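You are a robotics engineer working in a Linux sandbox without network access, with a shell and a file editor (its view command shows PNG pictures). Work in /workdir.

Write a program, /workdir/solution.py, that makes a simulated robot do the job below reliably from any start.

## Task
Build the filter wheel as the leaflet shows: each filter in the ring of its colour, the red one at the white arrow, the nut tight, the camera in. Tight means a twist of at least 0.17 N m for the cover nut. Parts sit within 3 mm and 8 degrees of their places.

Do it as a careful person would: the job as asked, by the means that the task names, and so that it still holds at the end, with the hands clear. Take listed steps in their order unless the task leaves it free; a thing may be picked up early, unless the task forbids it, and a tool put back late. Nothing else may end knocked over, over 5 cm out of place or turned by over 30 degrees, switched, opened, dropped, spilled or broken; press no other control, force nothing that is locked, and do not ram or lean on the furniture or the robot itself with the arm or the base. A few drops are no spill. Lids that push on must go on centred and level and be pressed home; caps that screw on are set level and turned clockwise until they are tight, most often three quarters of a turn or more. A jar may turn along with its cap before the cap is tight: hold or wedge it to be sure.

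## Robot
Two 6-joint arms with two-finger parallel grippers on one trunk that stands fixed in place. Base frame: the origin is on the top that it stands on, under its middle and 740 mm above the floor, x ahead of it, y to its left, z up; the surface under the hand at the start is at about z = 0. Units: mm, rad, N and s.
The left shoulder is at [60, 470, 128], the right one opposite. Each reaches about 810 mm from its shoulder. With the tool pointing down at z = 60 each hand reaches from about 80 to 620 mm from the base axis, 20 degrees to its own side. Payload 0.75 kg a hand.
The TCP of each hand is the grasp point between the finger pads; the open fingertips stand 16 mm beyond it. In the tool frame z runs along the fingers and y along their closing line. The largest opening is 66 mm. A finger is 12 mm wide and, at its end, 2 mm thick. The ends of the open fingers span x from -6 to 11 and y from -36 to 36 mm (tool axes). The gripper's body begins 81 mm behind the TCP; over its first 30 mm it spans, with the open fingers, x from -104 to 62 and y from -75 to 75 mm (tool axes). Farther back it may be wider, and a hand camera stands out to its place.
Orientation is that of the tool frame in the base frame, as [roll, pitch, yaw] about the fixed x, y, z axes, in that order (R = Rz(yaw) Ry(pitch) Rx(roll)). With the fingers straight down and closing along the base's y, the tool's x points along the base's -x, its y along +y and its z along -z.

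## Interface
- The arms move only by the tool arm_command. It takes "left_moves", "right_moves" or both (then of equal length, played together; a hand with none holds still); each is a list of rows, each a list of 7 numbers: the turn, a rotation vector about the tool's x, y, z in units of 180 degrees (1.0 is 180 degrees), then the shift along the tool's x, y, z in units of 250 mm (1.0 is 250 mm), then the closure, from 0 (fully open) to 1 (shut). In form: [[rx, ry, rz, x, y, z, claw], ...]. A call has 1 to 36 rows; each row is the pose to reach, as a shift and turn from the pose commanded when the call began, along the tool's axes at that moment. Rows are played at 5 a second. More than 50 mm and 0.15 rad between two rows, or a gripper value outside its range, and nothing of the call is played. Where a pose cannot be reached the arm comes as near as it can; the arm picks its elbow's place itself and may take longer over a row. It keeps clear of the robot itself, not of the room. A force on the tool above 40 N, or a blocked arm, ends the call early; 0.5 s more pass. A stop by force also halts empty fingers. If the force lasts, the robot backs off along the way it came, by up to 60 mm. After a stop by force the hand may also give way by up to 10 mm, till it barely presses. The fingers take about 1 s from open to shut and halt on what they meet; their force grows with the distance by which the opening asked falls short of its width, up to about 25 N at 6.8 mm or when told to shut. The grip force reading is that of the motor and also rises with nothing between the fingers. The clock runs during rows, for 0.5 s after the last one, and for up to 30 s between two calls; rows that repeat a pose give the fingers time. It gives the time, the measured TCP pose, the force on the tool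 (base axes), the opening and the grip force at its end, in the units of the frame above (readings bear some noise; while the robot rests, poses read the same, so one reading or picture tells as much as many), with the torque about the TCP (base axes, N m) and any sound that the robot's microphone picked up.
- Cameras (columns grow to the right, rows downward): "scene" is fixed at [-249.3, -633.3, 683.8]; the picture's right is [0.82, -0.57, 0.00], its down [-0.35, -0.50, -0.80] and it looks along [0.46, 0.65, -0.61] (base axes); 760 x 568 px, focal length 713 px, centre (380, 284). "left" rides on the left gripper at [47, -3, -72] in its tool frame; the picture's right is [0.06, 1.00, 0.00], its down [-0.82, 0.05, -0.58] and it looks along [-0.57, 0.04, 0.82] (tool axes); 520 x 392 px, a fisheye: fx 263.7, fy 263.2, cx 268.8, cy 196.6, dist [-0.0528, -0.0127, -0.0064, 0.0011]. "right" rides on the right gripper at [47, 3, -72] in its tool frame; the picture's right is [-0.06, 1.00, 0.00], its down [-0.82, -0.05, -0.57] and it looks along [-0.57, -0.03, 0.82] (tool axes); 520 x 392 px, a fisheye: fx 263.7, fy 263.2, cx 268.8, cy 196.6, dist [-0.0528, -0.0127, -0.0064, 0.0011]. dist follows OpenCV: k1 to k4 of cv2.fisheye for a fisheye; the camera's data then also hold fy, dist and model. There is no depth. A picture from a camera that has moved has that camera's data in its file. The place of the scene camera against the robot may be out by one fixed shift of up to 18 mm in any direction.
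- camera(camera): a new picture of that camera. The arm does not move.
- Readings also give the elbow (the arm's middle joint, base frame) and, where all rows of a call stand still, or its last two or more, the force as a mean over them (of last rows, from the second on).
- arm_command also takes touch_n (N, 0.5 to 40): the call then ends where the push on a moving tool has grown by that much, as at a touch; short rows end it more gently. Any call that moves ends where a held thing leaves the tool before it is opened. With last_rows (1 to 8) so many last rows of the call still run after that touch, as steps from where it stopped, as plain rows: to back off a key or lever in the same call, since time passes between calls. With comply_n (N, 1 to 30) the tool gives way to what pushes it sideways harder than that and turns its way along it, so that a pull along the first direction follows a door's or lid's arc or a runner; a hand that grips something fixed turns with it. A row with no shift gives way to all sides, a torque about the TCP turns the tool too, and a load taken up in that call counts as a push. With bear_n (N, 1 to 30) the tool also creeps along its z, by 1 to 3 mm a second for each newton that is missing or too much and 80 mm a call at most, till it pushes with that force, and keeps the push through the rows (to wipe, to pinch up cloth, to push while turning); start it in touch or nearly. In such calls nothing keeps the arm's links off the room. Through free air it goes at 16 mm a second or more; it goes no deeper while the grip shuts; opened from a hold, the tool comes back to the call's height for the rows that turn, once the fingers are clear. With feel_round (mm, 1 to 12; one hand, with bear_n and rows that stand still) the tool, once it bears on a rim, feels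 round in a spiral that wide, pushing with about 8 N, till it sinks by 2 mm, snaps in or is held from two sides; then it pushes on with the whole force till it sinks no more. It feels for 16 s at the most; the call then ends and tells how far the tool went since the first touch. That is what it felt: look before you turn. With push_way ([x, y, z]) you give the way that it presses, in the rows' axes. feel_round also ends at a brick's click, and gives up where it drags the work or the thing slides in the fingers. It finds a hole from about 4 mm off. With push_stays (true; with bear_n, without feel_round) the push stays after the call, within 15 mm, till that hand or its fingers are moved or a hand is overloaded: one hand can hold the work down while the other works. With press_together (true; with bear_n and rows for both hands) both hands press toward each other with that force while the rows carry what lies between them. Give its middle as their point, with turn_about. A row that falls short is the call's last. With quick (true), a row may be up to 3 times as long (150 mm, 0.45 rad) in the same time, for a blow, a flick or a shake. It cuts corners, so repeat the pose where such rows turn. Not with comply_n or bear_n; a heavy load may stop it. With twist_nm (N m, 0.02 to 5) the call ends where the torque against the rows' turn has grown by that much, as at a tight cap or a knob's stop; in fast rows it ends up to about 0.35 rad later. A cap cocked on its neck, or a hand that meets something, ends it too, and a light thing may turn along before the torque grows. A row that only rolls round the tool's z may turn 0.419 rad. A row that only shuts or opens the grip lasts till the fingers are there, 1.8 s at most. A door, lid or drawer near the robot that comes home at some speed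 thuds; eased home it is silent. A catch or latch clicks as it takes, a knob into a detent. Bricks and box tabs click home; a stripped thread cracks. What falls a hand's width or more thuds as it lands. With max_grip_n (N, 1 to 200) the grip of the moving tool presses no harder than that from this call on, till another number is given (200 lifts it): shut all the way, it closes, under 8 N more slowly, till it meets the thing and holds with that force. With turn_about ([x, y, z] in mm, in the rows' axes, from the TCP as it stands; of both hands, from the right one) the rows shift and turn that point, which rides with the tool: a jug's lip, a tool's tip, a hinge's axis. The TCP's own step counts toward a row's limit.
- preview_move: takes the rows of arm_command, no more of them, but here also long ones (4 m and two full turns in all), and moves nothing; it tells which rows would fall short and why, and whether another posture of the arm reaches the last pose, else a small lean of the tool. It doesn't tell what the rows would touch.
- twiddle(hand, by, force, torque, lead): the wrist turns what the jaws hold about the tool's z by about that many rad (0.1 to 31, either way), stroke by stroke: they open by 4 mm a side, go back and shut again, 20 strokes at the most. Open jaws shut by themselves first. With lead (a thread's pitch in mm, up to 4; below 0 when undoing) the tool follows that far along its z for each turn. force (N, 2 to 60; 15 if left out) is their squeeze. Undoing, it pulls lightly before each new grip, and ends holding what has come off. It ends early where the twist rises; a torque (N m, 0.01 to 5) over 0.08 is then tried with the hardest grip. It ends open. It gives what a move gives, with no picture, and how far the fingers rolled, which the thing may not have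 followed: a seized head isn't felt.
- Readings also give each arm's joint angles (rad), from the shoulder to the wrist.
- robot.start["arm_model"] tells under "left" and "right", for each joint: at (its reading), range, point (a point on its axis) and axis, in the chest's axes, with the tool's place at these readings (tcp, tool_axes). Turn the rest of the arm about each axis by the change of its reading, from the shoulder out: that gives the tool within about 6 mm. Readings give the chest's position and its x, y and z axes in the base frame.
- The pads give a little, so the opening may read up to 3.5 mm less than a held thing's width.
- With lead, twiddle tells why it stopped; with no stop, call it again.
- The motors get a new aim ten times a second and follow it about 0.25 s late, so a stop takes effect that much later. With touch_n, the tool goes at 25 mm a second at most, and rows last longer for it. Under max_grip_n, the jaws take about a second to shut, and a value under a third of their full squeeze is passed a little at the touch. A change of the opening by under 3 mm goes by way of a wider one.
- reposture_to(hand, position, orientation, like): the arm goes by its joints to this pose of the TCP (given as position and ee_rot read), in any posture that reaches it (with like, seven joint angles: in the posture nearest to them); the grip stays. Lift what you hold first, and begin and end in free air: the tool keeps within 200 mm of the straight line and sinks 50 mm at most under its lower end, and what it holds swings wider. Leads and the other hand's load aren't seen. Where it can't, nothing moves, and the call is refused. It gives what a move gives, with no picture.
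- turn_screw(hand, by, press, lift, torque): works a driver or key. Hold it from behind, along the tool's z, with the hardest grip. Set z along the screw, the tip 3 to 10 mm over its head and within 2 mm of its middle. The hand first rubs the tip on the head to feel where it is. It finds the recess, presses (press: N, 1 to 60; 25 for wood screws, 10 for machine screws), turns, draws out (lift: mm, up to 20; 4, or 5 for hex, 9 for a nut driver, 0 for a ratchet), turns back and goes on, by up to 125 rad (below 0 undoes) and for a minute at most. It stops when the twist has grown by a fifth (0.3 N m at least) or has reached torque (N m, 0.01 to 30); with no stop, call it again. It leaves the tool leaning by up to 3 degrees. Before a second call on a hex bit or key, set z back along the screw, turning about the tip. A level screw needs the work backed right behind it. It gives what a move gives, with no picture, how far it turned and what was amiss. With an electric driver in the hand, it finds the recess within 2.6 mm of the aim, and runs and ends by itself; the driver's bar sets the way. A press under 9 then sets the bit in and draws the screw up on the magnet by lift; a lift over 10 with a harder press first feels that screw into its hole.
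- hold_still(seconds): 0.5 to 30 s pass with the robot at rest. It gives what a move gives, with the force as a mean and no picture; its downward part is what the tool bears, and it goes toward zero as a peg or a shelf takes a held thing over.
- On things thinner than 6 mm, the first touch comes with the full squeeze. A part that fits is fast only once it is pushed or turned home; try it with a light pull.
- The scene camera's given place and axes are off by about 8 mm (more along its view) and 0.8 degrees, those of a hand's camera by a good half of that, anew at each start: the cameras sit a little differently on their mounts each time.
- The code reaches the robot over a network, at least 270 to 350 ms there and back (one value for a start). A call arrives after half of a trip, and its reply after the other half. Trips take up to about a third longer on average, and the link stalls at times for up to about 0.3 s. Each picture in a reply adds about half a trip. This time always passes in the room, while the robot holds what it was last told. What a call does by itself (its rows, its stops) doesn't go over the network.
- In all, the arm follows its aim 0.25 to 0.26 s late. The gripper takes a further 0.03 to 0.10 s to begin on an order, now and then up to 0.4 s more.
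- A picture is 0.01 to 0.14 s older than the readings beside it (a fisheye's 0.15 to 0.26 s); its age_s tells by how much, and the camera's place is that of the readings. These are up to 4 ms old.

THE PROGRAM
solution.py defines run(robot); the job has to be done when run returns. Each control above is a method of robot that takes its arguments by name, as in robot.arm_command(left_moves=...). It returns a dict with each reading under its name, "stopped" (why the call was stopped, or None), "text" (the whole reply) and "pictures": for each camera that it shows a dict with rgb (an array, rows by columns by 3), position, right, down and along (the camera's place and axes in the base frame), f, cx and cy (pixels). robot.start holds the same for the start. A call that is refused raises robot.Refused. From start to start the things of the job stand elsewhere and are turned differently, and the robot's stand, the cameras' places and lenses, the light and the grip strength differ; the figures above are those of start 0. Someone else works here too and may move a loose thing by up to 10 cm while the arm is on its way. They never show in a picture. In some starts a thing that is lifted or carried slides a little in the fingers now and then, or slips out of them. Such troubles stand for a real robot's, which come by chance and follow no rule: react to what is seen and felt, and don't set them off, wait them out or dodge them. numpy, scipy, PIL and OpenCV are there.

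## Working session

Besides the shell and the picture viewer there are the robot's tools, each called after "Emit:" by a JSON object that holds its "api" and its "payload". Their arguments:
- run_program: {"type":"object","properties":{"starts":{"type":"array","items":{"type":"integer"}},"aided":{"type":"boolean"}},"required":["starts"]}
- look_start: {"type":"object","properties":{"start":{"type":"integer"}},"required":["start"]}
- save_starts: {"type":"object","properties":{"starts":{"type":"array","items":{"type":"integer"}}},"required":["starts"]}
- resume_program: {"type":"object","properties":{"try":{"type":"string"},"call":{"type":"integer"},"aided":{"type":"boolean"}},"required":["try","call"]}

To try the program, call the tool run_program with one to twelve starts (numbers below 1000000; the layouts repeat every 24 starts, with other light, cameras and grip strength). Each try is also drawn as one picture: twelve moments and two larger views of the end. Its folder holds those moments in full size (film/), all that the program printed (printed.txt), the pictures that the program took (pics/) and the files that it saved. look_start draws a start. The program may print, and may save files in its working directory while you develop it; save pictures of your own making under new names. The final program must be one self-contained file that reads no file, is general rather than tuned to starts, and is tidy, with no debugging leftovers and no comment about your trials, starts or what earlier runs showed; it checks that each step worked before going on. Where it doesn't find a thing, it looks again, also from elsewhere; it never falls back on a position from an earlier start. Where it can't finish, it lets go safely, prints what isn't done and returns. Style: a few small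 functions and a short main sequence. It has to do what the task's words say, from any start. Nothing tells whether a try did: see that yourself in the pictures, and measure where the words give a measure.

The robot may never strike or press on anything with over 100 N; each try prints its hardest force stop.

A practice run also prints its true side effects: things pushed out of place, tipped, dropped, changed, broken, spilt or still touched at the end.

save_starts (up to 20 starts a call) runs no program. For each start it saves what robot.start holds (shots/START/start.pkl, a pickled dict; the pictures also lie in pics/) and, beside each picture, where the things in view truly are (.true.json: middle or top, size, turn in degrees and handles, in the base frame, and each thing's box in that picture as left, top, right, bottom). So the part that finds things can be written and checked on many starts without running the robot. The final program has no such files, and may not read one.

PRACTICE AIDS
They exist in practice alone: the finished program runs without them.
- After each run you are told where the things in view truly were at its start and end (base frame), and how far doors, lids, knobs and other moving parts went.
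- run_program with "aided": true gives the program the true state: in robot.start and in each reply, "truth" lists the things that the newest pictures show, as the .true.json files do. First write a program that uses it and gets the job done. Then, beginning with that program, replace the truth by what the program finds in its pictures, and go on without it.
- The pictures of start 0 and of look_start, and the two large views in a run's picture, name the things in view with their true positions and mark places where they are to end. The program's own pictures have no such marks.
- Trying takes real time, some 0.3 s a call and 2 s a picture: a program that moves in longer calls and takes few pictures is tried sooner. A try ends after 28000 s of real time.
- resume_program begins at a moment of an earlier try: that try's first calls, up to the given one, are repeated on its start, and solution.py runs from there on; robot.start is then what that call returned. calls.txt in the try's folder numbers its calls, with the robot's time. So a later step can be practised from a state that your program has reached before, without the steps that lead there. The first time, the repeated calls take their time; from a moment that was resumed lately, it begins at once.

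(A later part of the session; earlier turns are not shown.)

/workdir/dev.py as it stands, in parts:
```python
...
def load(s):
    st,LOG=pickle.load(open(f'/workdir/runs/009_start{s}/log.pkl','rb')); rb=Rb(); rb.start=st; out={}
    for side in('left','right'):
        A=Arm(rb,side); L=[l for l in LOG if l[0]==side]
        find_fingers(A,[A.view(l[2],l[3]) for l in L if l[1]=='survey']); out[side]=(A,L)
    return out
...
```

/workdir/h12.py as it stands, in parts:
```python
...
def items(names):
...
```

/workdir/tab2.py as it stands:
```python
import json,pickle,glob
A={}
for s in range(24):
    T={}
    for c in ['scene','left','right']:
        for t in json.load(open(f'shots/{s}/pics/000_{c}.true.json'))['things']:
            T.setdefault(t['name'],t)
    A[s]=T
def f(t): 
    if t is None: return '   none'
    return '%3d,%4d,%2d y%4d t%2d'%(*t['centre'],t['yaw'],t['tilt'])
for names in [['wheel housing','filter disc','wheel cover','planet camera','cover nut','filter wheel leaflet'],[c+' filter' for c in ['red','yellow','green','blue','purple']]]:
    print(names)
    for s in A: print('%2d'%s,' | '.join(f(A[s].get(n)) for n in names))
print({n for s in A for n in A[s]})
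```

```bash
cd /workdir && ls runs | tail -20; grep -n "=====\|TROUBLE\|review.*False\|no clear" runs/016_start13/log.txt | head -40; sed -n '/===== nut/,$p' runs/016_start13/log.txt | cut -c1-260 | head -150
```

```text
009_start46
009_start47
010_start10
010_start2
010_start8
011_start10
011_start13
011_start2
011_start22
012_start20
013_start20
013_start21
014_start20
014_start21
015_start20
015_start21
016_start10
016_start13
016_start2
016_start8
10:  73  156 ===== disc 1
29: 123  261 ===== purple 1
33: 129  274 TROUBLE the purple part is no longer where it was
34: 131  277 ===== purple 2
55: 170  339 ===== blue 1
78: 207  398 ===== green 1
104: 245  458 ===== yellow 1
132: 277  513 ===== red 1
163: 309  568 ===== cover 1
197: 362  659 ===== nut 1
263: 517  963   review nut False [-0.3 -2.3  1.2] tilt 2.5 yaw -0.0 ([265.0, 60.0, 63.0], 3.0, 0, [56.0, 71.0])
264: 517  963   review cover False [ 0.6 -0.1  0.3] tilt 0.2 yaw -21.4 ([274.0, 57.0, 41.0], -111.0, 0, [25.0, 56.0])
266: 517  963 ===== cover 2
271: 521  971   review cover False [0.5 0.1 0.1] tilt 0.3 yaw -21.5 ([274.0, 57.0, 41.0], -111.0, 0, [25.0, 56.0])
289: 555 1031 ===== camera 1
 362  659 ===== nut 1
 366  667 find nut [ 230.7 -250.3   13.8] 0.82 err [-3.5 -0.8  0.4] tilt 1.2/0 | 0.77 err [-2.8 -1.4 -2.3] tilt 1.3/0 | 0.42 err [ 124.7 -112.6    2.4] tilt 95.6/0 | 0.41 err [  80.8 -117.2   -0.4] tilt 108.3/0 |
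 366  667 cost 5.6 lean 0.0
 368  671 hover 0.85 0.85 err [-3.6 -0.8  0.2] tilt 1.7/0
 378  686 at grip [-0.  -0.6 -1.2 -0.3 -0.4  0.1]
 380  688 in hand nut 0.84 [-0.2  0.   0.4  0.1  0.6 -0. ] open 24.0
 382  690 in hand nut 0.49 [ 0.   0.1  0.3  0.1  0.9 -0. ] open 24.0
 384  695 in hand nut 0.86 [ 0.3  0.  -0.5  0.1 -0.8 -0. ] open 24.0
 384  695   refit cover 0.66 [-0.6  0.  -0.1  0.2 -0.1  0.1]
 391  705 over seat [ 0.3 -0.  14.8 -0.5  0.1 -0.3] ([266.0, 60.0, 78.0], 62.0, 0, [71.0, 86.0]) ([275.0, 61.0, 41.0], -90.0, 0, [25.0, 56.0])
 392  706     down 11.8 [-1.  -0.5 11.2 -0.6  0.4  0.5] [1.3 2.9 0.2]
 393  707     down 8.8 [ 0.1 -0.   8.7 -0.6  0.1  0.1] [ 2.7  4.6 -0.2]
 394  708     down 5.8 [-0.4 -0.1  6.1 -0.6  0.1  0.1] [2.1 6.8 4.8]
 395  710     down 2.8 [-0.4 -0.2  6.1 -0.4  0.1 -0.3] [0.3 0.6 1.2]
 396  711     down -0.2 [-0.4 -0.2  6.1 -0.4 -0.1 -0.4] [2.  3.6 8.6]
 397  716   turned 1.6 twist -0.07 [-2.3 -5.9  0.2] 5.4 None
 398  720   turned 2.8 twist -0.10 [1.5 3.1 7.9] 5.2 None
 402  727 regrip 0.65 [-0.   0.5 -4.7  0.5 -0.2 -0. ] ([265.0, 60.0, 69.0], -121.0, 0, [61.0, 76.0]) ([265.0, 60.0, 39.0], -90.0, 0, [9.0, 68.0])
 410  737 in hand nut 0.78 [-0.4  0.  -0.5  0.1 -1.1 -0. ] open 23.2
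 411  743   turned -0.7 twist -0.06 [1.5 3.4 1.9] 5.4 None
 412  748   turned 1.3 twist -0.07 [-2.4 -6.3  0. ] 4.9 None
 413  752   turned 2.8 twist -0.07 [-1.5 -3.2  0.1] 4.6 None
 417  760 regrip 0.66 [ 1.4  2.  -3.  -0.  -0.3 -0. ] ([264.0, 56.0, 68.0], -79.0, 0, [61.0, 76.0]) ([263.0, 56.0, 39.0], -91.0, 0, [9.0, 68.0])
 425  770 in hand nut 0.81 [-0.9  0.1 -1.   0.2  1.8 -0. ] open 23.5
 426  775   turned -0.7 twist -0.08 [ 0.8 -0.9  5.2] 5.5 None
 427  780   turned 1.3 twist -0.07 [-1.3 -1.9  1.4] 5.0 None
 428  785   turned 2.8 twist -0.09 [ 0.4  0.7 -0.4] 5.2 None
 432  792 regrip 0.65 [-0.2  1.2  3.9 -0.1 -0.4 -0. ] ([264.0, 57.0, 67.0], -41.0, 0, [60.0, 75.0]) ([264.0, 57.0, 39.0], -91.0, 0, [9.0, 68.0])
 440  802 in hand nut 0.77 [-0.6 -0.   0.4 -0.2 -0.4  0. ] open 23.8
 441  808   turned -0.7 twist -0.07 [2.4 3.5 2.3] 4.3 None
 442  813   turned 1.3 twist -0.08 [-1.2 -1.3 -0.4] 4.3 None
 443  818   turned 2.9 twist -0.10 [-2.3 -5.4  0.2] 4.1 None
 447  825 regrip 0.72 [ 0.2  1.2  2.2 -0.3 -0.6 -0. ] ([264.0, 57.0, 66.0], 0.0, 0, [59.0, 74.0]) ([264.0, 57.0, 39.0], -91.0, 0, [9.0, 68.0])
 455  835 in hand nut 0.74 [-0.8 -0.  -0.1 -0.1  0.3 -0. ] open 23.2
 456  841   turned -0.7 twist -0.10 [-0.1  0.3  0.5] 3.4 None
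 457  846   turned 1.3 twist -0.10 [ 0.8  3.4 -0.2] 3.3 None
 458  850   turned 2.8 twist -0.06 [0.2 0.3 0.4] 3.0 None
 462  858 regrip 0.67 [ 1.6  1.1  0.2 -0.9 -0.8 -0. ] ([264.0, 54.0, 65.0], 41.0, 0, [58.0, 73.0]) ([263.0, 54.0, 39.0], -92.0, 0, [9.0, 68.0])
 470  868 in hand nut 0.78 [-0.2  0.2 -0.3  0.3  2.1  0. ] open 23.5
 471  874   turned -0.7 twist -0.08 [-3.3 -6.  -0.8] 2.9 None
 472  879   turned 1.2 twist -0.08 [0.4 2.7 0.3] 2.7 None
 473  883   turned 2.8 twist -0.08 [-3.2 -3.9 -1.1] 2.7 None
 477  891 regrip 0.65 [2.7 1.9 3.6 0.7 0.4 0. ] ([263.0, 53.0, 65.0], 79.0, 0, [57.0, 72.0]) ([263.0, 53.0, 39.0], -93.0, 0, [9.0, 68.0])
 482  897 in hand nut 0.76 [ 1.   0.1  0.5  0.   1.1 -0. ] open 23.8
 483  902   turned -0.7 twist -0.09 [0.3 5.2 2. ] 1.8 None
 484  908   turned 1.3 twist -0.08 [1.6 5.2 2.7] 1.7 None
 485  912   turned 2.8 twist -0.03 [-0.4  2.6  2.1] 1.3 None
 489  919 regrip 0.58 [ 0.5 -2.  -1.  -0.6  1.   0. ] ([263.0, 53.0, 64.0], 123.0, 0, [56.0, 71.0]) ([263.0, 53.0, 39.0], -93.0, 0, [9.0, 68.0])
 497  929 in hand nut 0.71 [-1.6  0.1 -2.1  0.1 -0.5 -0. ] open 23.2
 498  936   turned -0.8 twist -0.19 [-0.6 -2.6  2.5] 1.3 None
 499  940    > arm_command stopped in row 7 (right hand): the torque grew by the amount asked; the commanded pose is now the measured one
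 499  940   turned -0.2 twist 0.36 [-1.5 -4.2 -1.1] 1.2 stopped in row 7 (right hand): the torque grew by the amount asked; the commanded pose is now the measured one
 500  940   tight? ([265.0, 60.0, 63.0], 8.0, 0, [56.0, 71.0]) ([265.0, 60.0, 39.0], -110.0, 0, [9.0, 68.0])
 501  942   more -0.221 twist -0.30
 502  942 ([265.0, 59.0, 63.0], 8.0, 0, [56.0, 71.0]) ([265.0, 60.0, 39.0], -110.0, 0, [9.0, 68.0])
 503  945   more -0.202 twist -0.58
 504  945 ([265.0, 60.0, 63.0], 7.0, 0, [56.0, 71.0]) ([265.0, 60.0, 39.0], -110.0, 0, [9.0, 68.0])
 505  947   more -0.170 twist -0.58
 506  947 ([265.0, 60.0, 63.0], 6.0, 0, [56.0, 71.0]) ([265.0, 60.0, 39.0], -110.0, 0, [9.0, 68.0])
 507  949   more -0.141 twist -0.55
 508  949 ([265.0, 60.0, 63.0], 4.0, 0, [56.0, 71.0]) ([265.0, 60.0, 39.0], -111.0, 0, [9.0, 68.0])
 509  952   more -0.115 twist -0.57
 510  952 ([265.0, 60.0, 63.0], 3.0, 0, [56.0, 71.0]) ([265.0, 60.0, 39.0], -111.0, 0, [9.0, 68.0])
 517  963   refit nut 0.65 [ 1.3  5.   0.5 -2.   0.5  0.1]
 517  963   refit cover 0.71 [  0.8  -0.4   0.3  -0.4   0.3 -21.2]
 517  963   refit housing 0.20 [-0.1 -0.5  0.9 -0.3  0.2 -3.4]
 517  963   review nut False [-0.3 -2.3  1.2] tilt 2.5 yaw -0.0 ([265.0, 60.0, 63.0], 3.0, 0, [56.0, 71.0])
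 517  963   review cover False [ 0.6 -0.1  0.3] tilt 0.2 yaw -21.4 ([274.0, 57.0, 41.0], -111.0, 0, [25.0, 56.0])
 517  963   housing ([265.0, 60.0, 39.0], -111.0, 0, [9.0, 68.0])
 517  963 ===== cover 2
 521  971   refit nut 0.82 [-0.1  0.8 -0.5  0.4  0.8 -0. ]
 521  971   refit cover 0.76 [-0.   0.2 -0.2  0.2 -0.  -0. ]
 521  971   refit housing 0.20 [-0.1 -0.1  0.4 -0.2  0.2 -3.2]
 521  971   review nut True [-0.6 -1.7  0.8] tilt 2.6 yaw -0.0 ([265.0, 60.0, 63.0], 3.0, 0, [56.0, 71.0])
 521  971   review cover False [0.5 0.1 0.1] tilt 0.3 yaw -21.5 ([274.0, 57.0, 41.0], -111.0, 0, [25.0, 56.0])
 521  971   housing ([265.0, 60.0, 39.0], -111.0, 0, [9.0, 68.0])
 526  986 find cover [264.8  57.3  33.1] 0.66 err [-8.9  3.1  0.8] tilt 0.3/0 | 0.66 err [-9.2  3.   0.9] tilt 0.5/0 | 0.10 err [106.7 -49.8 -18.8] tilt 0.1/0 |
 526  986 cost 2.0 lean 0.0
 528  992 hover 0.66 0.69 err [-8.9  3.1  0.9] tilt 0.4/0
 535 1003 at grip [ 0.1  0.1 -1.1  0.3 -0.2  0.1]
 537 1005 in hand cover 0.74 [ 0.1  0.3  0.2 -0.1  0.2  0. ] open 25.4
 538 1005 in hand cover 0.74 [-0.   0.   0.  -0.1 -0.  -0. ] open 25.4
 545 1015 over seat [ 1.2 -2.   3.6 -0.1 -0.   0. ] ([276.0, 58.0, 44.0], -90.0, 1, [27.0, 60.0]) ([266.0, 58.0, 42.0], -90.0, 1, [11.0, 72.0])
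 546 1017     down 0.6 [ 0.9  1.3  0.7  0.3  0.  -0. ] [ 0.  -1.4 -6.8]
 547 1018     down -2.4 [0.9 1.2 0.3 0.3 0.1 0. ] [-0.3 -0.1  0.9]
 548 1019     down -5.4 [1.  1.2 0.3 0.2 0.1 0. ] [-1.4  2.8  7.2]
 555 1031   refit nut 0.83 [ 2.   1.6 -2.   0.6 -2.6  0.1]
 555 1031   refit cover 0.73 [ 0.1  0.1 -0.3 -0.  -0.3 -0.2]
 555 1031   refit housing 0.20 [ 1.   1.  -1.3  0.1 -0.5  0. ]
 555 1031   review nut True [ 0.5 -1.  -1.1] tilt 1.7 yaw -0.0 ([267.0, 61.0, 63.0], 24.0, 0, [56.0, 71.0])
 555 1031   review cover True [ 1.1  1.3 -0. ] tilt 0.3 yaw -0.2 ([276.0, 61.0, 41.0], -90.0, 0, [25.0, 56.0])
 555 1031   housing ([266.0, 61.0, 39.0], -90.0, 0, [9.0, 68.0])
 555 1031 ===== camera 1
 560 1044 find camera [ 318.7 -280.3   32. ] 0.68 err [-3.2 -0.  -2.3] tilt 0.9/0 | 0.68 err [-3.2 -0.1 -1.3] tilt 0.5/0 |
 560 1044 cost 1.1 lean 8.6
 562 1049 hover 0.66 0.69 err [-3.2  0.  -2. ] tilt 0.7/0
 568 1060 at grip [-0.6  0.1 -0.3 -0.3 -0.   0.2]
 570 1062 in hand camera 0.51 [-0.3  0.3 -1.7 -0.1 -1.9  0.1] open 35.9
 572 1064 in hand camera 0.62 [-0.1  0.2  0.  -0.2 -0.1  0.2] open 35.9
 576 1070 in hand camera 0.52 [ 1.1  0.  -0.3  0.   0.8 -0. ] open 35.9
 576 1070   refit nut 0.76 [0.3 0.7 1.  1.5 1.  0. ]
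 576 1070   refit cover 0.65 [ 0.4  0.3  0.2  0.1  0.2 -0.4]
 583 1080 over seat [ 1.4  1.2 15.   0.4  0.2  0.2] ([226.0, 64.0, 89.0], 54.0, 1, [58.0, 119.0]) ([276.0, 61.0, 41.0], -90.0, 0, [25.0, 56.0])
 584 1082     down 12.0 [-0.8  1.  13.   0.5  0.8  0.1] [ 0.1  2.  -0.3]
 585 1083     down 9.0 [0.2 0.1 9.8 0.3 0.5 0.1] [0.1 3.3 2.6]
 586 1084     down 6.0 [0.1 0.1 6.1 0.3 0.5 0.1] [-0.4  1.7  0.5]
 587 1086     down 3.0 [ 0.2 -0.1  4.1  0.3  0.6  0.1] [0.5 1.1 1. ]
 588 1087     down 0.0 [ 0.1 -0.1  2.9  0.4  0.5  0. ] [-1.  -2.2  1.5]
 589 1088     down -3.0 [-0.2  0.   0.9  0.4  0.5  0. ] [-0.2 -0.9  1.3]
 590 1089     down -6.0 [-0.2  0.1  0.4  0.4  0.5  0. ] [-0.4 -1.3  9.7]
 598 1101   refit camera 0.54 [ 0.5 -0.2 -1.2  0.2 -0.  -0. ]
 598 1101   refit nut 0.76 [-0.6 -1.   0.6 -1.3  1.   0. ]
 598 1101   refit cover 0.79 [ 0.2 -0.4  0.  -0.5  0.1 -0.4]
 598 1101   refit housing 0.37 [ 1.2  0.7  0.1 -0.1  0.2 -0.2]
 598 1101   review camera True [ 0.1 -0.1 -0.9] tilt 1.2 yaw 0.0 ([225.0, 62.0, 74.0], 54.0, 0, [44.0, 104.0])
 598 1101   review nut True [-0.6 -1.5  0.4] tilt 1.2 yaw -0.0 ([267.0, 61.0, 63.0], 24.0, 0, [56.0, 71.0])
 598 1101   review cover True [0.4 0.5 0.1] tilt 0.2 yaw -0.8 ([276.0, 61.0, 41.0], -90.0, 0, [25.0, 56.0])
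 598 1101   housing ([266.0, 61.0, 39.0], -90.0, 0, [9.0, 68.0])
 600 1109 cpu 80.2
```

```bash
cd /workdir && ls runs/016_start13 runs/016_start13/film; cat runs/016_start13/printed.txt | head; sed -n 265,280p runs/016_start2/calls.txt | cut -c1-250; python3 tab2.py
```

```text
runs/016_start13:
calls.txt
film
film.png
log.txt
pics
plays.pkl
printed.txt
shots.pkl
solution.py

runs/016_start13/film:
00_0s.png
01_35s.png
02_77s.png
03_109s.png
04_188s.png
05_261s.png
06_403s.png
07_555s.png
08_724s.png
09_852s.png
10_996s.png
11_1109s.png
265 483.1 s arm_command
266 484.2 s arm_command
267 486.2 s arm_command
268 486.5 s camera
269 490.1 s arm_command
270 490.4 s camera
271 494.6 s arm_command
272 495.7 s arm_command
273 496.7 s arm_command
274 498.3 s arm_command
275 499.3 s arm_command
276 500.4 s arm_command
277 501.8 s arm_command
278 503.0 s arm_command
279 504.0 s arm_command
280 505.4 s arm_command
['wheel housing', 'filter disc', 'wheel cover', 'planet camera', 'cover nut', 'filter wheel leaflet']
 0 265, -40,39 y -90 t 0 | 285, 128,20 y -40 t 0 |  77,-185,16 y-175 t 0 | 321,-373,39 y  65 t 0 | 209,-367,17 y-139 t 0 | 504, -57,133 y -95 t 0
 1 264,  60,39 y -90 t 0 | 309, 227,20 y-109 t 0 | 225,-123,25 y -77 t 0 | 359,-259,39 y 106 t 0 | 189,-295,17 y -43 t 0 | 506,  68,133 y -89 t 0
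 2 265, -40,39 y -90 t 0 | 285, 128,20 y -40 t 0 | 269,-218,25 y -90 t 0 | 323,-377,39 y  89 t 0 | 186,-368,17 y 167 t 0 | 501, -90,133 y -90 t 0
 3 265, -40,39 y -90 t 0 | 285, 128,20 y -40 t 0 | 147,-231,23 y-120 t 5 | 317,-385,39 y  52 t 0 | 191,-388,17 y  88 t 0 | 492, -49,133 y -89 t 0
 4 264, -40,39 y -90 t 0 | 285, 127,20 y -40 t 0 | 269,-218,25 y -90 t 0 | 486,-368,30 y -22 t 0 | 226,-371,17 y -76 t 0 | 497, -90,133 y -89 t 0
 5 264,  60,39 y -90 t 0 | 285, 227,20 y -40 t 0 | 234,-123,25 y  85 t 0 | 275,-357,21 y  13 t79 | 115,-316, 8 y 138 t 0 | 509, 115,133 y -91 t 0
 6 264,  10,39 y -90 t 0 | 285, 178,20 y -40 t 0 | 148,-216,23 y -51 t 5 | 302,-341,39 y -14 t 0 | 224,-382, 8 y 112 t 0 | 506,   8,133 y -93 t 0
 7 265, -40,39 y -90 t 0 | 285, 127,20 y -40 t 0 | 123,-235,21 y   8 t 5 | 416,-423,19 y  43 t90 | 205,-414,13 y   1 t90 | 504, -33,133 y -95 t 0
 8 264,  60,39 y -90 t 0 | 285, 227,20 y -40 t 0 | 163,-213,25 y  83 t 0 | 424,-237,30 y 158 t 0 | 151,-329, 8 y  84 t 0 | 502,  49,133 y -88 t 0
 9 264,  10,39 y -90 t 0 | 217, 188,20 y   5 t 0 | 269,-168,25 y -90 t 0 | 293,-380,30 y 168 t 0 | 227,-333,17 y-148 t 0 | 509,  19,133 y -89 t 0
10 264,  10,39 y -90 t 0 | 285, 178,20 y -40 t 0 | 269,-168,25 y -90 t 0 | 317,-317,39 y 158 t 0 | 187,-326,17 y 139 t 0 | 507, -37,133 y -89 t 0
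11 264,  60,39 y -90 t 0 | 285, 228,20 y -40 t 0 | 164,-136,25 y 104 t 0 | 428,-285,30 y 148 t 0 | 113,-337, 8 y 115 t 0 | 501,   8,133 y -92 t 0
12 264,  10,39 y -90 t 0 | 285, 178,20 y -40 t 0 | 192,-164,25 y-178 t 0 | 293,-331,39 y-115 t 0 | 219,-364,12 y   3 t90 | 494,  12,133 y -89 t 0
13 264,  60,39 y -90 t 0 | 285, 227,20 y -40 t 0 | 221,-131,25 y  -7 t 0 | 321,-276,39 y   5 t 0 | 233,-247,17 y   0 t 0 | 503,  51,133 y -94 t 0
14 265, -40,39 y -90 t 0 | 285, 128,20 y -40 t 0 | 148,-271,23 y  60 t 7 | 328,-359,39 y -91 t 0 | 223,-412, 8 y 135 t 0 | 499,-124,133 y -88 t 0
15 265, -40,39 y -90 t 0 | 285, 128,20 y -40 t 0 | 269,-218,25 y -90 t 0 | 418,-281,19 y  93 t90 | 225,-348,17 y 164 t 0 | 488, -36,133 y -90 t 0
16 264, -40,39 y -90 t 0 | 285, 127,20 y -40 t 0 | 229,-223,25 y -77 t 0 | 303,-456,21 y 168 t82 | 231,-368,17 y  15 t 0 | 506, -96,133 y -90 t 0
17 265, -40,39 y -90 t 0 | 285, 128,20 y -40 t 0 | 188,-229,25 y-180 t 0 | 397,-279,30 y-180 t 0 | 210,-345,17 y -90 t 0 | 492, -22,133 y -90 t 0
18 264, -40,39 y -90 t 0 | 285, 127,20 y -40 t 0 | 129,-250,22 y 176 t 5 | 290,-394,39 y  -7 t 0 | 198,-399,17 y -60 t 0 | 503, -46,133 y -89 t 0
19 265, -40,39 y -90 t 0 | 285, 128,20 y -40 t 0 | 269,-218,25 y -90 t 0 | 395,-352,30 y 162 t 0 | 213,-375,17 y -62 t 0 | 488, -62,133 y -90 t 0
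20    none | 285, 227,20 y -40 t 0 | 269,-118,25 y -90 t 0 | 262,-349,20 y-171 t83 | 182,-268,17 y -87 t 0 |    none
21 264,  10,39 y -90 t 0 | 285, 177,20 y -40 t 0 | 269,-168,25 y -90 t 0 | 309,-393,19 y-177 t87 | 194,-339,17 y 143 t 0 | 508, -10,133 y -91 t 0
22 265, -40,39 y -90 t 0 | 285, 128,20 y -40 t 0 | 269,-218,25 y -90 t 0 | 334,-337,39 y  20 t 0 | 203,-375,17 y 145 t 0 | 496, -58,133 y -90 t 0
23 264, -40,39 y -90 t 0 | 285, 127,20 y -40 t 0 |  99,-202,20 y  87 t 4 | 331,-327,39 y-138 t 0 | 183,-329,17 y-153 t 0 | 501,-161,133 y -88 t 0
['red filter', 'yellow filter', 'green filter', 'blue filter', 'purple filter']
 0 123, 262, 6 y 177 t 0 | 119, 167, 6 y  88 t 0 | 360, 268,15 y-133 t 0 | 253, 238,15 y -90 t 0 | 247, 302,15 y-180 t 0
 1 217, 505, 6 y 161 t 0 |  89, 208, 6 y -97 t 0 | 313, 391,15 y-120 t 0 | 253, 338,15 y -90 t 0 | 258, 425,13 y-172 t39
 2 188, 295,15 y  35 t 0 | 193, 195,15 y -90 t 0 | 320, 240,15 y -90 t 0 | 253, 238,15 y -90 t 0 | 292, 391, 6 y-156 t 0
 3 188, 318,15 y  12 t 0 | 112,  49, 6 y-123 t 0 | 320, 240,15 y -90 t 0 | 253, 238,15 y -90 t 0 | 292, 393, 6 y  46 t 0
 4 186, 275,15 y-169 t 0 | 193, 195,15 y -90 t 0 | 438, 284, 6 y-111 t 0 | 253, 238,15 y -90 t 0 | 176, 366, 6 y  32 t 0
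 5 184, 425,13 y-147 t39 | 154, 251,11 y -90 t23 | 331, 359,15 y -93 t 0 | 253, 338,15 y -90 t 0 | 329, 431,11 y  85 t24
 6 181, 368,15 y 127 t 0 | 111, 280, 6 y -53 t 0 | 320, 290,15 y -90 t 0 | 253, 288,15 y -90 t 0 | 189, 438, 6 y  59 t 0
 7 140, 365, 6 y  89 t 0 |  91, 165, 6 y -31 t 0 | 370, 249,13 y -20 t36 | 256, 257,15 y -73 t 0 | 314, 369, 6 y 162 t 0
 8 250, 461, 6 y-179 t 0 | 193, 295,15 y -90 t 0 | 302, 351,15 y 101 t 0 | 253, 338,15 y -90 t 0 | 434, 399, 6 y -46 t 0
 9 158, 320,12 y -35 t31 |  93, 150, 6 y   7 t 0 | 320, 290,15 y -90 t 0 | 253, 288,15 y -90 t 0 | 278, 466, 6 y  53 t 0
10 208, 411, 6 y  38 t 0 |  94, 211, 6 y-134 t 0 | 320, 290,15 y -90 t 0 | 253, 288,15 y -90 t 0 | 432, 355, 6 y -15 t 0
11 214, 410,15 y 178 t 0 | 193, 295,15 y -90 t 0 | 442, 348, 6 y  42 t 0 | 253, 338,15 y -90 t 0 | 247, 522, 6 y  47 t 0
12 190, 377,12 y -54 t32 | 193, 245,15 y -90 t 0 | 487, 281, 6 y -52 t 0 | 253, 288,15 y -90 t 0 | 307, 349,15 y  83 t 0
13 198, 427,12 y-140 t31 |  11, 288, 6 y 178 t 0 | 320, 340,15 y -90 t 0 | 253, 338,15 y -90 t 0 | 308, 408,15 y  56 t 0
14 192, 303,15 y 160 t 0 |  99, 168, 6 y  26 t 0 | 315, 274,15 y-168 t 0 | 253, 274,15 y 106 t 0 | 155, 366, 6 y-123 t 0
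15 269, 400, 6 y -73 t 0 | 193, 195,15 y -90 t 0 | 308, 271,15 y -21 t 0 | 253, 238,15 y -90 t 0 | 440, 223, 6 y-171 t 0
16 218, 307,15 y-121 t 0 | 193, 195,15 y -90 t 0 | 475, 198, 6 y -42 t 0 | 264, 252,15 y -69 t 0 | 465, 273, 6 y  75 t 0
17 222, 312,15 y 135 t 0 | 154, 212,11 y-141 t24 | 419, 258, 6 y -32 t 0 | 253, 238,15 y -90 t 0 | 319, 309,15 y  54 t 0
18 203, 285,15 y -90 t 0 | 193, 195,15 y -90 t 0 | 410, 290, 6 y -64 t 0 | 253, 238,15 y -90 t 0 | 260, 333,11 y 114 t21
19 116, 235, 6 y 153 t 0 |  71, 145, 6 y -96 t 0 | 320, 240,15 y -90 t 0 | 253, 238,15 y -90 t 0 | 217, 296,15 y 159 t 0
20 262, 511, 6 y -60 t 0 |  57, 273, 6 y-136 t 0 | 320, 340,15 y -90 t 0 | 253, 338,15 y -90 t 0 | 263, 395,15 y  54 t 0
21 219, 379,12 y  35 t27 | 156, 252,11 y  69 t26 | 320, 290,15 y -90 t 0 | 253, 288,15 y -90 t 0 | 420, 440, 6 y  41 t 0
22 188, 308,15 y-135 t 0 |  96,  23, 6 y   8 t 0 | 320, 240,15 y -90 t 0 | 253, 238,15 y -90 t 0 | 249, 367, 6 y -63 t 0
23 167, 325,13 y  10 t37 | 107, 171, 6 y 117 t 0 | 320, 240,15 y -90 t 0 | 253, 238,15 y -90 t 0 | 239, 325,13 y 130 t37
{'cover nut', 'blue filter', 'purple filter', 'planet camera', 'filter wheel leaflet', 'yellow lead', 'green plug', 'green filter', 'filter wheel board', 'red lead', 'red filter', 'yellow filter', 'wheel cover', 'yellow plug', 'red plug', 'filter disc', 'wheel housing'}
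```

View /workdir/runs/016_start13/film.png

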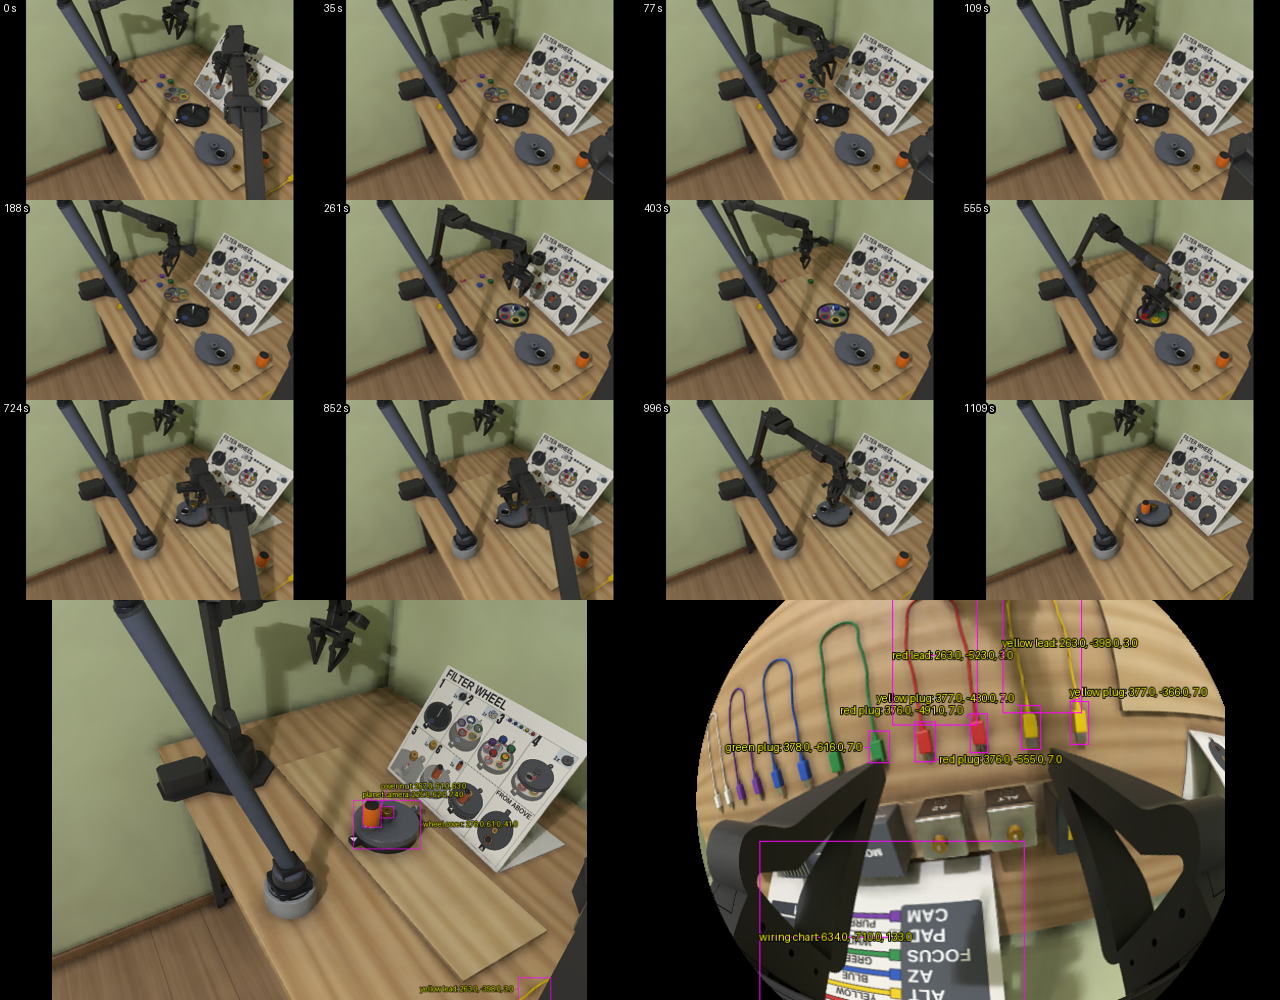

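```bash
cd /workdir && grep -n -B3 -A12 "upper arm" runs/016_start2/log.txt | cut -c1-330 | head -60; for s in 2 8 10; do echo == $s; sed -n '/===== nut/,$p' runs/016_start$s/log.txt | grep "turned\|more\|tight\|regrip\|^ *[0-9]* *[0-9]* (\[" | cut -c1-200 | tail -24; done
```

```text
133- 270  490   review disc True [-0.1  0.2 -0.4] tilt 0.5 yaw -0.0 ([266.0, -40.0, 28.0], -90.0, 0, [17.0, 38.0])
134- 270  490   housing ([265.0, -40.0, 39.0], -90.0, 0, [9.0, 68.0])
135- 270  490 ===== red 1
136: 271  495    > arm_command the left upper arm leant on something, up to 37 N hardest press of base, trunk or arm so far: 37 N stops so far: 1 stopped in row 15 (left hand): the arm was blocked (upper arm on something outside); the commanded pose is now the measured one
137: 271  495 TROUBLE the left hand was stopped in row 15 (left hand): the arm was blocked (upper arm on something outside); the commanded pose is now the measured one
138- 273  497 ===== red 2
139: 274  498    > arm_command the left upper arm leant on something, up to 44 N hardest press of base, trunk or arm so far: 42 N stops so far: 2 stopped in row 2 (left hand): the arm was blocked (upper arm on something outside); the commanded pose is now the measured one
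140: 274  498 TROUBLE the left hand was stopped in row 2 (left hand): the arm was blocked (upper arm on something outside); the commanded pose is now the measured one
141- 276  500 ===== red 3
142: 277  502    > arm_command the left upper arm leant on something, up to 47 N hardest press of base, trunk or arm so far: 47 N stops so far: 3 stopped in row 2 (left hand): the arm was blocked (upper arm on something outside); the commanded pose is now the measured one
143: 277  502 TROUBLE the left hand was stopped in row 2 (left hand): the arm was blocked (upper arm on something outside); the commanded pose is now the measured one
144- 279  504 ===== red 4
145- 283  510 find red [188.4 295.9  12.6] 0.85 err [1.9 0.8 2.9] tilt 0.7/0 | 0.87 err [1.8 0.9 2.7] tilt 1.3/0 |
146- 283  510 cost 6.7 lean 0.0
147- 285  515 hover 0.85 0.90 err [1.8 0.9 3.1] tilt 0.8/0
148- 293  528 at grip [ 0.   0.5 -0.6  0.2  0.6 -0.2]
149- 295  530 in hand red 0.83 [-1.6  0.3 -0.6  0.2 -1.   0. ] open 30.3
150- 297  532 in hand red 0.83 [-0.1  0.   0.1 -0.1 -0.2 -0. ] open 30.3
151- 301  538 in hand red 0.73 [ 0.2  0.1  0.2 -0.   1.1 -0. ] open 30.3
152- 301  538   refit yellow 0.97 [-0.3  0.9 -0.4  0.3 -0.4 -0. ]
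153- 301  538   refit green 0.95 [-0.4  1.2  0.6 -0.7 -0.4  0. ]
154- 301  538   refit blue 0.93 [-0.5  1.   0.4 -1.4 -0.7 -0. ]
155- 301  538   refit purple 0.94 [-0.6  1.1  0.6 -0.5 -0.1  0. ]
== 2
 553 1015   turned 1.2 twist -0.07 [ 0.6 -0.3  0.3] 3.0 None
 554 1019   turned 2.9 twist -0.08 [-0.4 -0.8  0.4] 2.8 None
 558 1027 regrip 0.71 [ 1.   0.5 -0.  -0.1  0.4  0. ] ([265.0, -40.0, 66.0], -168.0, 0, [58.0, 73.0]) ([265.0, -40.0, 39.0], -90.0, 0, [9.0, 68.0])
 562 1036   turned -0.7 twist -0.08 [-0.6  0.3 -1.2] 2.4 None
 563 1041   turned 1.3 twist -0.07 [-0.4 -0.2  0. ] 2.2 None
 564 1046   turned 2.8 twist -0.08 [-1.7 -4.   0.1] 2.1 None
 568 1053 regrip 0.62 [ 0.6  0.6 -0.1 -0.3  0.8  0. ] ([265.0, -41.0, 65.0], -126.0, 0, [57.0, 72.0]) ([264.0, -41.0, 39.0], -90.0, 0, [9.0, 68.0])
 572 1062   turned -0.7 twist -0.11 [-0.5 -1.8  0.7] 2.1 None
 573 1067   turned 1.3 twist -0.05 [-1.1  1.  -0.6] 2.0 None
 574 1072   turned 2.8 twist -0.07 [ 0.2  1.2 -0.5] 1.7 None
 578 1079 regrip 0.69 [ 0.3  0.3 -0.1 -0.6  0.7  0. ] ([265.0, -41.0, 64.0], -86.0, 0, [56.0, 71.0]) ([264.0, -41.0, 39.0], -90.0, 0, [9.0, 68.0])
 581 1087   turned -0.8 twist -0.14 [-0.3  1.1  0.1] 1.8 None
 582 1094   turned 0.8 twist 0.24 [0.2 0.2 1.3] 2.0 stopped in row 17 (right hand): the torque grew by the amount asked; the commanded pose is now the measured one
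 583 1094   tight? ([266.0, -38.0, 63.0], 127.0, 0, [56.0, 71.0]) ([266.0, -38.0, 39.0], -93.0, 0, [9.0, 68.0])
 584 1096   more 0.767 twist -0.34
 585 1096 ([266.0, -38.0, 63.0], 127.0, 0, [56.0, 71.0]) ([266.0, -38.0, 39.0], -93.0, 0, [9.0, 68.0])
 586 1098   more 0.810 twist -0.16
 587 1098 ([266.0, -38.0, 63.0], 126.0, 0, [56.0, 71.0]) ([266.0, -38.0, 39.0], -93.0, 0, [9.0, 68.0])
 588 1100   more 0.831 twist -0.08
 589 1100 ([266.0, -38.0, 63.0], 126.0, 0, [56.0, 71.0]) ([266.0, -38.0, 39.0], -93.0, 0, [9.0, 68.0])
 590 1103   more 0.863 twist -0.07
 591 1103 ([266.0, -38.0, 63.0], 126.0, 0, [56.0, 71.0]) ([266.0, -38.0, 39.0], -93.0, 0, [9.0, 68.0])
 592 1105   more 0.892 twist -0.18
 593 1105 ([266.0, -38.0, 63.0], 126.0, 0, [56.0, 71.0]) ([266.0, -38.0, 39.0], -93.0, 0, [9.0, 68.0])
== 8
 538 1034   turned -0.7 twist -0.08 [ -3.5 -10.1  -2.9] 3.1 None
 539 1039   turned 1.3 twist -0.09 [0.6 2.2 0.6] 2.7 None
 540 1044   turned 2.9 twist -0.14 [-0.9 -0.7 -0.6] 2.8 None
 544 1051 regrip 0.74 [ 1.8  2.5  3.3  0.8 -0.2 -0. ] ([265.0, 58.0, 65.0], 37.0, 0, [57.0, 72.0]) ([265.0, 58.0, 39.0], -96.0, 0, [9.0, 68.0])
 553 1067   turned -0.7 twist -0.12 [-1.4 -5.3 -0.3] 2.1 None
 554 1072   turned 1.3 twist -0.06 [2.4 5.7 3.5] 2.1 None
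 555 1076   turned 2.9 twist -0.11 [0.9 3.1 0.2] 1.9 None
 559 1084 regrip 0.71 [ 0.7  2.4  4.1  0.4 -0.  -0. ] ([265.0, 56.0, 64.0], 75.0, 0, [56.0, 71.0]) ([265.0, 56.0, 39.0], -96.0, 0, [9.0, 68.0])
 568 1100   turned -0.7 twist -0.12 [-2.2 -6.1 -0.1] 1.5 None
 569 1107   turned 1.2 twist -0.19 [0.9 0.7 1.2] 1.3 None
 570 1112   turned 2.8 twist -0.28 [-2. -4.  0.] 1.8 None
 574 1120 regrip 0.56 [ 0.1 -3.8 -1.7 -0.6  0.2  0. ] ([264.0, 58.0, 63.0], -99.0, 0, [56.0, 71.0]) ([264.0, 58.0, 39.0], -107.0, 0, [9.0, 68.0])
 581 1130   turned -2.4 twist 0.10 [2.1 5.7 4.9] 1.1 stopped in row 4 (right hand): the torque grew by the amount asked; the commanded pose is now the measured one
 582 1130   tight? ([263.0, 57.0, 63.0], -103.0, 0, [56.0, 71.0]) ([263.0, 57.0, 39.0], -111.0, 0, [9.0, 68.0])
 583 1132   more -2.430 twist -0.33
 584 1132 ([263.0, 57.0, 63.0], -103.0, 0, [56.0, 71.0]) ([263.0, 57.0, 39.0], -111.0, 0, [9.0, 68.0])
 585 1134   more -2.404 twist -0.34
 586 1134 ([263.0, 56.0, 63.0], -104.0, 0, [56.0, 71.0]) ([263.0, 57.0, 39.0], -111.0, 0, [9.0, 68.0])
 587 1137   more -2.370 twist -0.33
 588 1137 ([263.0, 56.0, 63.0], -105.0, 0, [56.0, 71.0]) ([263.0, 56.0, 39.0], -111.0, 0, [9.0, 68.0])
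 589 1139   more -2.343 twist -0.31
 590 1139 ([263.0, 56.0, 63.0], -105.0, 0, [56.0, 71.0]) ([262.0, 56.0, 39.0], -112.0, 0, [9.0, 68.0])
 591 1142   more -2.311 twist -0.31
 592 1142 ([263.0, 56.0, 63.0], -106.0, 0, [56.0, 71.0]) ([262.0, 56.0, 39.0], -112.0, 0, [9.0, 68.0])
== 10
 602 1100   turned 2.8 twist -0.09 [-1.2 -2.2 -0.9] 4.1 None
 606 1108 regrip 0.70 [-0.2 -0.1  4.5  0.4 -0.2 -0. ] ([266.0, 9.0, 66.0], 163.0, 0, [58.0, 73.0]) ([266.0, 10.0, 39.0], -117.0, 0, [9.0, 68.0])
 613 1121   turned -0.7 twist -0.04 [0.2 0.  0. ] 3.3 None
 614 1126   turned 1.3 twist -0.06 [-1.4 -2.4 -1.6] 3.4 None
 615 1130   turned 2.9 twist -0.06 [ 0.  -1.3  0.2] 3.0 None
 619 1138 regrip 0.72 [-0.5  0.9  4.6  0.6  0.1 -0. ] ([266.0, 9.0, 65.0], -157.0, 0, [57.0, 72.0]) ([265.0, 9.0, 39.0], -119.0, 0, [9.0, 68.0])
 625 1150   turned -0.7 twist -0.05 [-1.  -1.5  0.1] 2.1 None
 626 1155   turned 1.3 twist -0.08 [-3.7 -6.1 -3.2] 1.8 None
 627 1160   turned 2.9 twist -0.08 [-1.5 -4.   0.6] 1.7 None
 631 1167 regrip 0.72 [ 0.2  2.5  5.   1.1  0.2 -0. ] ([265.0, 9.0, 64.0], -115.0, 0, [56.0, 71.0]) ([265.0, 9.0, 39.0], -120.0, 0, [9.0, 68.0])
 639 1181   turned -0.7 twist -0.11 [ 0.8  1.8 -1.1] 1.3 None
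 640 1189   turned 1.3 twist -0.05 [-1.4  0.1 -0.1] 1.8 None
 641 1192   turned 2.0 twist 0.03 [-1.  -1.4 -1. ] 2.9 stopped in row 10 (right hand): the held thing left the tool; the commanded pose is now the measured one
 642 1192   tight? ([273.0, 0.0, 63.0], 77.0, 0, [56.0, 71.0]) ([272.0, 1.0, 39.0], -143.0, 0, [9.0, 68.0])
 643 1194   more 2.034 twist -0.05
 644 1194 ([273.0, 0.0, 63.0], 77.0, 0, [56.0, 71.0]) ([272.0, 1.0, 39.0], -143.0, 0, [9.0, 68.0])
 645 1196   more 2.067 twist -0.03
 646 1196 ([273.0, 0.0, 63.0], 77.0, 0, [56.0, 71.0]) ([272.0, 1.0, 39.0], -143.0, 0, [9.0, 68.0])
 647 1199   more 2.092 twist -0.05
 648 1199 ([273.0, 0.0, 63.0], 77.0, 0, [56.0, 71.0]) ([272.0, 1.0, 39.0], -143.0, 0, [9.0, 68.0])
 649 1201   more 2.127 twist -0.04
 650 1201 ([273.0, 0.0, 63.0], 77.0, 0, [56.0, 71.0]) ([272.0, 1.0, 39.0], -143.0, 0, [9.0, 68.0])
 651 1204   more 2.160 twist -0.05
 652 1204 ([273.0, 0.0, 63.0], 77.0, 0, [56.0, 71.0]) ([272.0, 1.0, 39.0], -143.0, 0, [9.0, 68.0])
```

```bash
cd /workdir && for s in 2 8 10 13; do echo == $s; sed -n '/===== nut/,$p' runs/016_start$s/log.txt | grep "over seat\|tight\|regrip\|^ *[0-9]* *[0-9]* (\[" | python3 -c "
import sys,re
tot=None;out=[]
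for l in sys.stdin:
    m=re.findall(r'\(\[[^\]]*\], (-?[\d.]+), (\d+), \[([\d.]+), ([\d.]+)\]\)',l)
    if len(m)<2: continue
    if 'over seat' in l and tot is not None and len(out)>3: break
    rel=float(m[0][0])-float(m[1][0])
    if 'over seat' in l: tot=0;last=rel;out=[];continue
    d=(last-rel+20)%360-20; tot+=d; last=rel; out.append('%d(%s)'%(tot,m[1][0]))
print(out)
"; done; cat runs/016_start2/printed.txt; ls runs/016_start2/film; python3 - <<'E'
import pickle
st=pickle.load(open('/workdir/shots/2/start.pkl','rb'))
import numpy as np
np.set_printoptions(suppress=True,precision=2)
for k,v in st['arm_model']['left'].items(): print(k,np.array(v))
print(st['chest position'])
E
```

```text
== 2
['129(-90.0)', '449(-90.0)', '768(-90.0)', '1088(-90.0)', '1409(-90.0)', '1727(-90.0)', '2047(-90.0)', '2191(-93.0)', '2191(-93.0)', '2192(-93.0)', '2192(-93.0)', '2192(-93.0)', '2192(-93.0)']
== 8
['127(-90.0)', '447(-90.0)', '763(-90.0)', '1083(-91.0)', '1403(-92.0)', '1715(-96.0)', '2037(-96.0)', '2200(-107.0)', '2200(-111.0)', '2200(-111.0)', '2201(-111.0)', '2202(-111.0)', '2201(-112.0)', '2202(-112.0)']
== 10
['156(-90.0)', '476(-93.0)', '792(-96.0)', '1108(-96.0)', '1409(-117.0)', '1727(-119.0)', '2044(-120.0)', '2189(-143.0)', '2189(-143.0)', '2189(-143.0)', '2189(-143.0)', '2189(-143.0)', '2189(-143.0)']
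== 13
['183(-90.0)', '500(-91.0)', '822(-91.0)', '1141(-91.0)', '1459(-92.0)', '1780(-93.0)', '2096(-93.0)', '2194(-110.0)', '2194(-110.0)', '2195(-110.0)', '2196(-110.0)', '2197(-111.0)', '2198(-111.0)']
Not done: camera
00_0s.png
01_49s.png
02_126s.png
03_230s.png
04_444s.png
05_680s.png
06_932s.png
07_1154s.png
08_1580s.png
09_1949s.png
10_2530s.png
11_2753s.png
at [0.91 0.32 0.   1.18 0.   1.67 0.9 ]
range [[-3.05  3.05]
 [-1.82  1.22]
 [ 0.    0.  ]
 [ 0.03  3.11]
 [-3.05  3.05]
 [-1.83  2.2 ]
 [-3.05  3.05]]
point [[ 60.  470.  -48. ]
 [ 60.  470.    0. ]
 [ 60.  470.    0. ]
 [151.8 351.6 266.7]
 [274.1 194.1 281.6]
 [335.2 115.3 289.1]
 [333.7 117.1 184.3]]
axis [[ 0.    0.   -1.  ]
 [ 0.79  0.61  0.  ]
 [ 0.    0.    0.  ]
 [ 0.79  0.61  0.  ]
 [-0.61  0.79 -0.07]
 [ 0.79  0.61 -0.  ]
 [ 0.01 -0.02  1.  ]]
slides [False False False False False False False]
tcp [332.4 118.8  89.4]
tool_axes [[-1.    0.01  0.01]
 [ 0.01  1.    0.02]
 [-0.01  0.02 -1.  ]]
[-0.0, -0.1, 127.9]
```

Emit:
{"api": "look_start", "payload": {"start": 2}}

```text
clock: 0.0
left_position: [332.3, 118.9, 217.5]
left_ee_rot: [3.124, -0.014, 3.136]
left_force: [0.0, -0.2, 0.3]
left_ft_torque: [0.03, -0.01, 0.0]
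left_opening: 66.0
left_grip_force: 0.0
left_joint angles: [0.911, 0.316, 0.0, 1.18, 0.0, 1.669, 0.904]
left_elbow: [151.9, 352.1, 395.0]
right_position: [315.7, -157.2, 246.3]
right_ee_rot: [-3.127, -0.014, -3.133]
right_force: [0.0, 0.8, -0.2]
right_ft_torque: [0.0, 0.0, -0.01]
right_opening: 66.0
right_grip_force: 0.1
right_joint angles: [0.885, 0.169, 0.0, 1.293, 0.002, 1.698, 0.876]
right_elbow: [128.9, -385.1, 414.2]
chest position: [-0.0, -0.1, 127.9]
chest axes: [[1.0, 0.0004, 0.0], [-0.0004, 1.0, 0.0], [0.0, 0.0, 1.0]]
pictures: runs/017_start2/pics/000_scene.png, runs/017_start2/pics/000_right.png, runs/017_start2/pics/000_left.png
```

View /workdir/runs/017_start2/pics/000_scene.png

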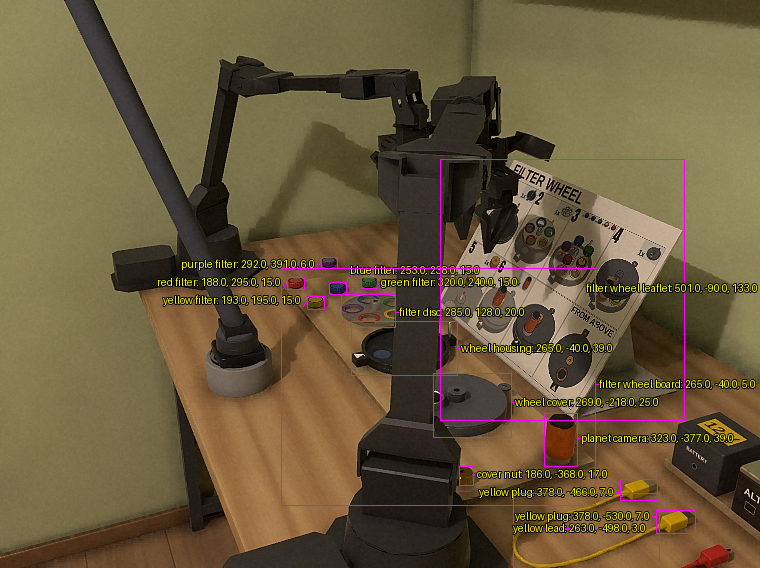

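```bash
cd /workdir && cp solution.py /workdir/old_016.py && cat > solution.py <<'E'
def run(robot):
    s=robot.start
    for k in s:
        if k.startswith('left'): print(k,s[k])
    r=robot.camera(camera='scene')
E
```

```text
(no output)
```

Emit:
{"api": "resume_program", "payload": {"try": "016_start2", "call": 271, "aided": true}}

```text
start 2: the program ran to its end; ended at 495 s after 1 calls; force stops 0; side effects: none; picture: runs/018_start2/film.png
truly, at the start (base frame, mm): filter disc middle [285.0, 128.0, 20.0], turned -40.0 degrees; red filter middle [188.0, 295.0, 15.0], turned 35.0 degrees; yellow filter middle [193.0, 195.0, 15.0], turned -90.0 degrees; green filter middle [320.0, 240.0, 15.0], turned -90.0 degrees; blue filter middle [253.0, 238.0, 15.0], turned -90.0 degrees; purple filter middle [292.0, 391.0, 6.0], turned -156.0 degrees; wheel cover middle [269.0, -218.0, 25.0], turned -90.0 degrees; planet camera middle [323.0, -377.0, 39.0], turned 89.0 degrees; cover nut middle [186.0, -368.0, 17.0], turned 167.0 degrees; filter wheel leaflet middle [501.0, -90.0, 133.0], turned -90.0 degrees; wheel housing middle [265.0, -40.0, 39.0], turned -90.0 degrees; filter wheel board middle [265.0, -40.0, 5.0], turned -90.0 degrees; yellow plug middle [378.0, -466.0, 7.0], turned -90.0 degrees; yellow lead middle [263.0, -498.0, 3.0]; yellow plug middle [378.0, -530.0, 7.0], turned -90.0 degrees
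truly, at the end (base frame, mm): filter disc middle [266.0, -40.0, 28.0], turned -90.0 degrees; red filter middle [188.0, 295.0, 15.0], turned 35.0 degrees; yellow filter middle [252.0, -80.0, 25.0], turned -112.0 degrees; green filter middle [299.0, -65.0, 25.0], turned -102.0 degrees; blue filter middle [299.0, -16.0, 25.0], turned -40.0 degrees; purple filter middle [252.0, 1.0, 25.0], turned -169.0 degrees; wheel cover middle [270.0, -218.0, 25.0], turned -90.0 degrees; planet camera middle [323.0, -377.0, 39.0], turned 89.0 degrees; cover nut middle [186.0, -368.0, 17.0], turned 167.0 degrees; yellow plug middle [378.0, -530.0, 7.0], turned -90.0 degrees; yellow plug middle [378.0, -466.0, 7.0], turned -90.0 degrees; red plug middle [376.0, -591.0, 7.0], turned -90.0 degrees; yellow lead middle [263.0, -498.0, 3.0]; red plug middle [376.0, -655.0, 7.0], turned -90.0 degrees; red lead middle [263.0, -623.0, 3.0]; green plug middle [378.0, -716.0, 7.0], turned -90.0 degrees
left_position [168.8, 305.3, 122.6]
left_ee_rot [-3.112, -0.004, 2.252]
left_force [-1.0, 1.4, -2.4]
left_ft_torque [0.03, 0.01, -0.04]
left_opening 66.0
left_grip_force 0.1
left_joint angles [0.956, -0.478, 0.0, 2.388, 0.031, 1.234, 0.056]
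left_elbow [10.9, 539.9, 422.0]
left joints allow a turn about the tool's z of [2.967, -2.967]
```

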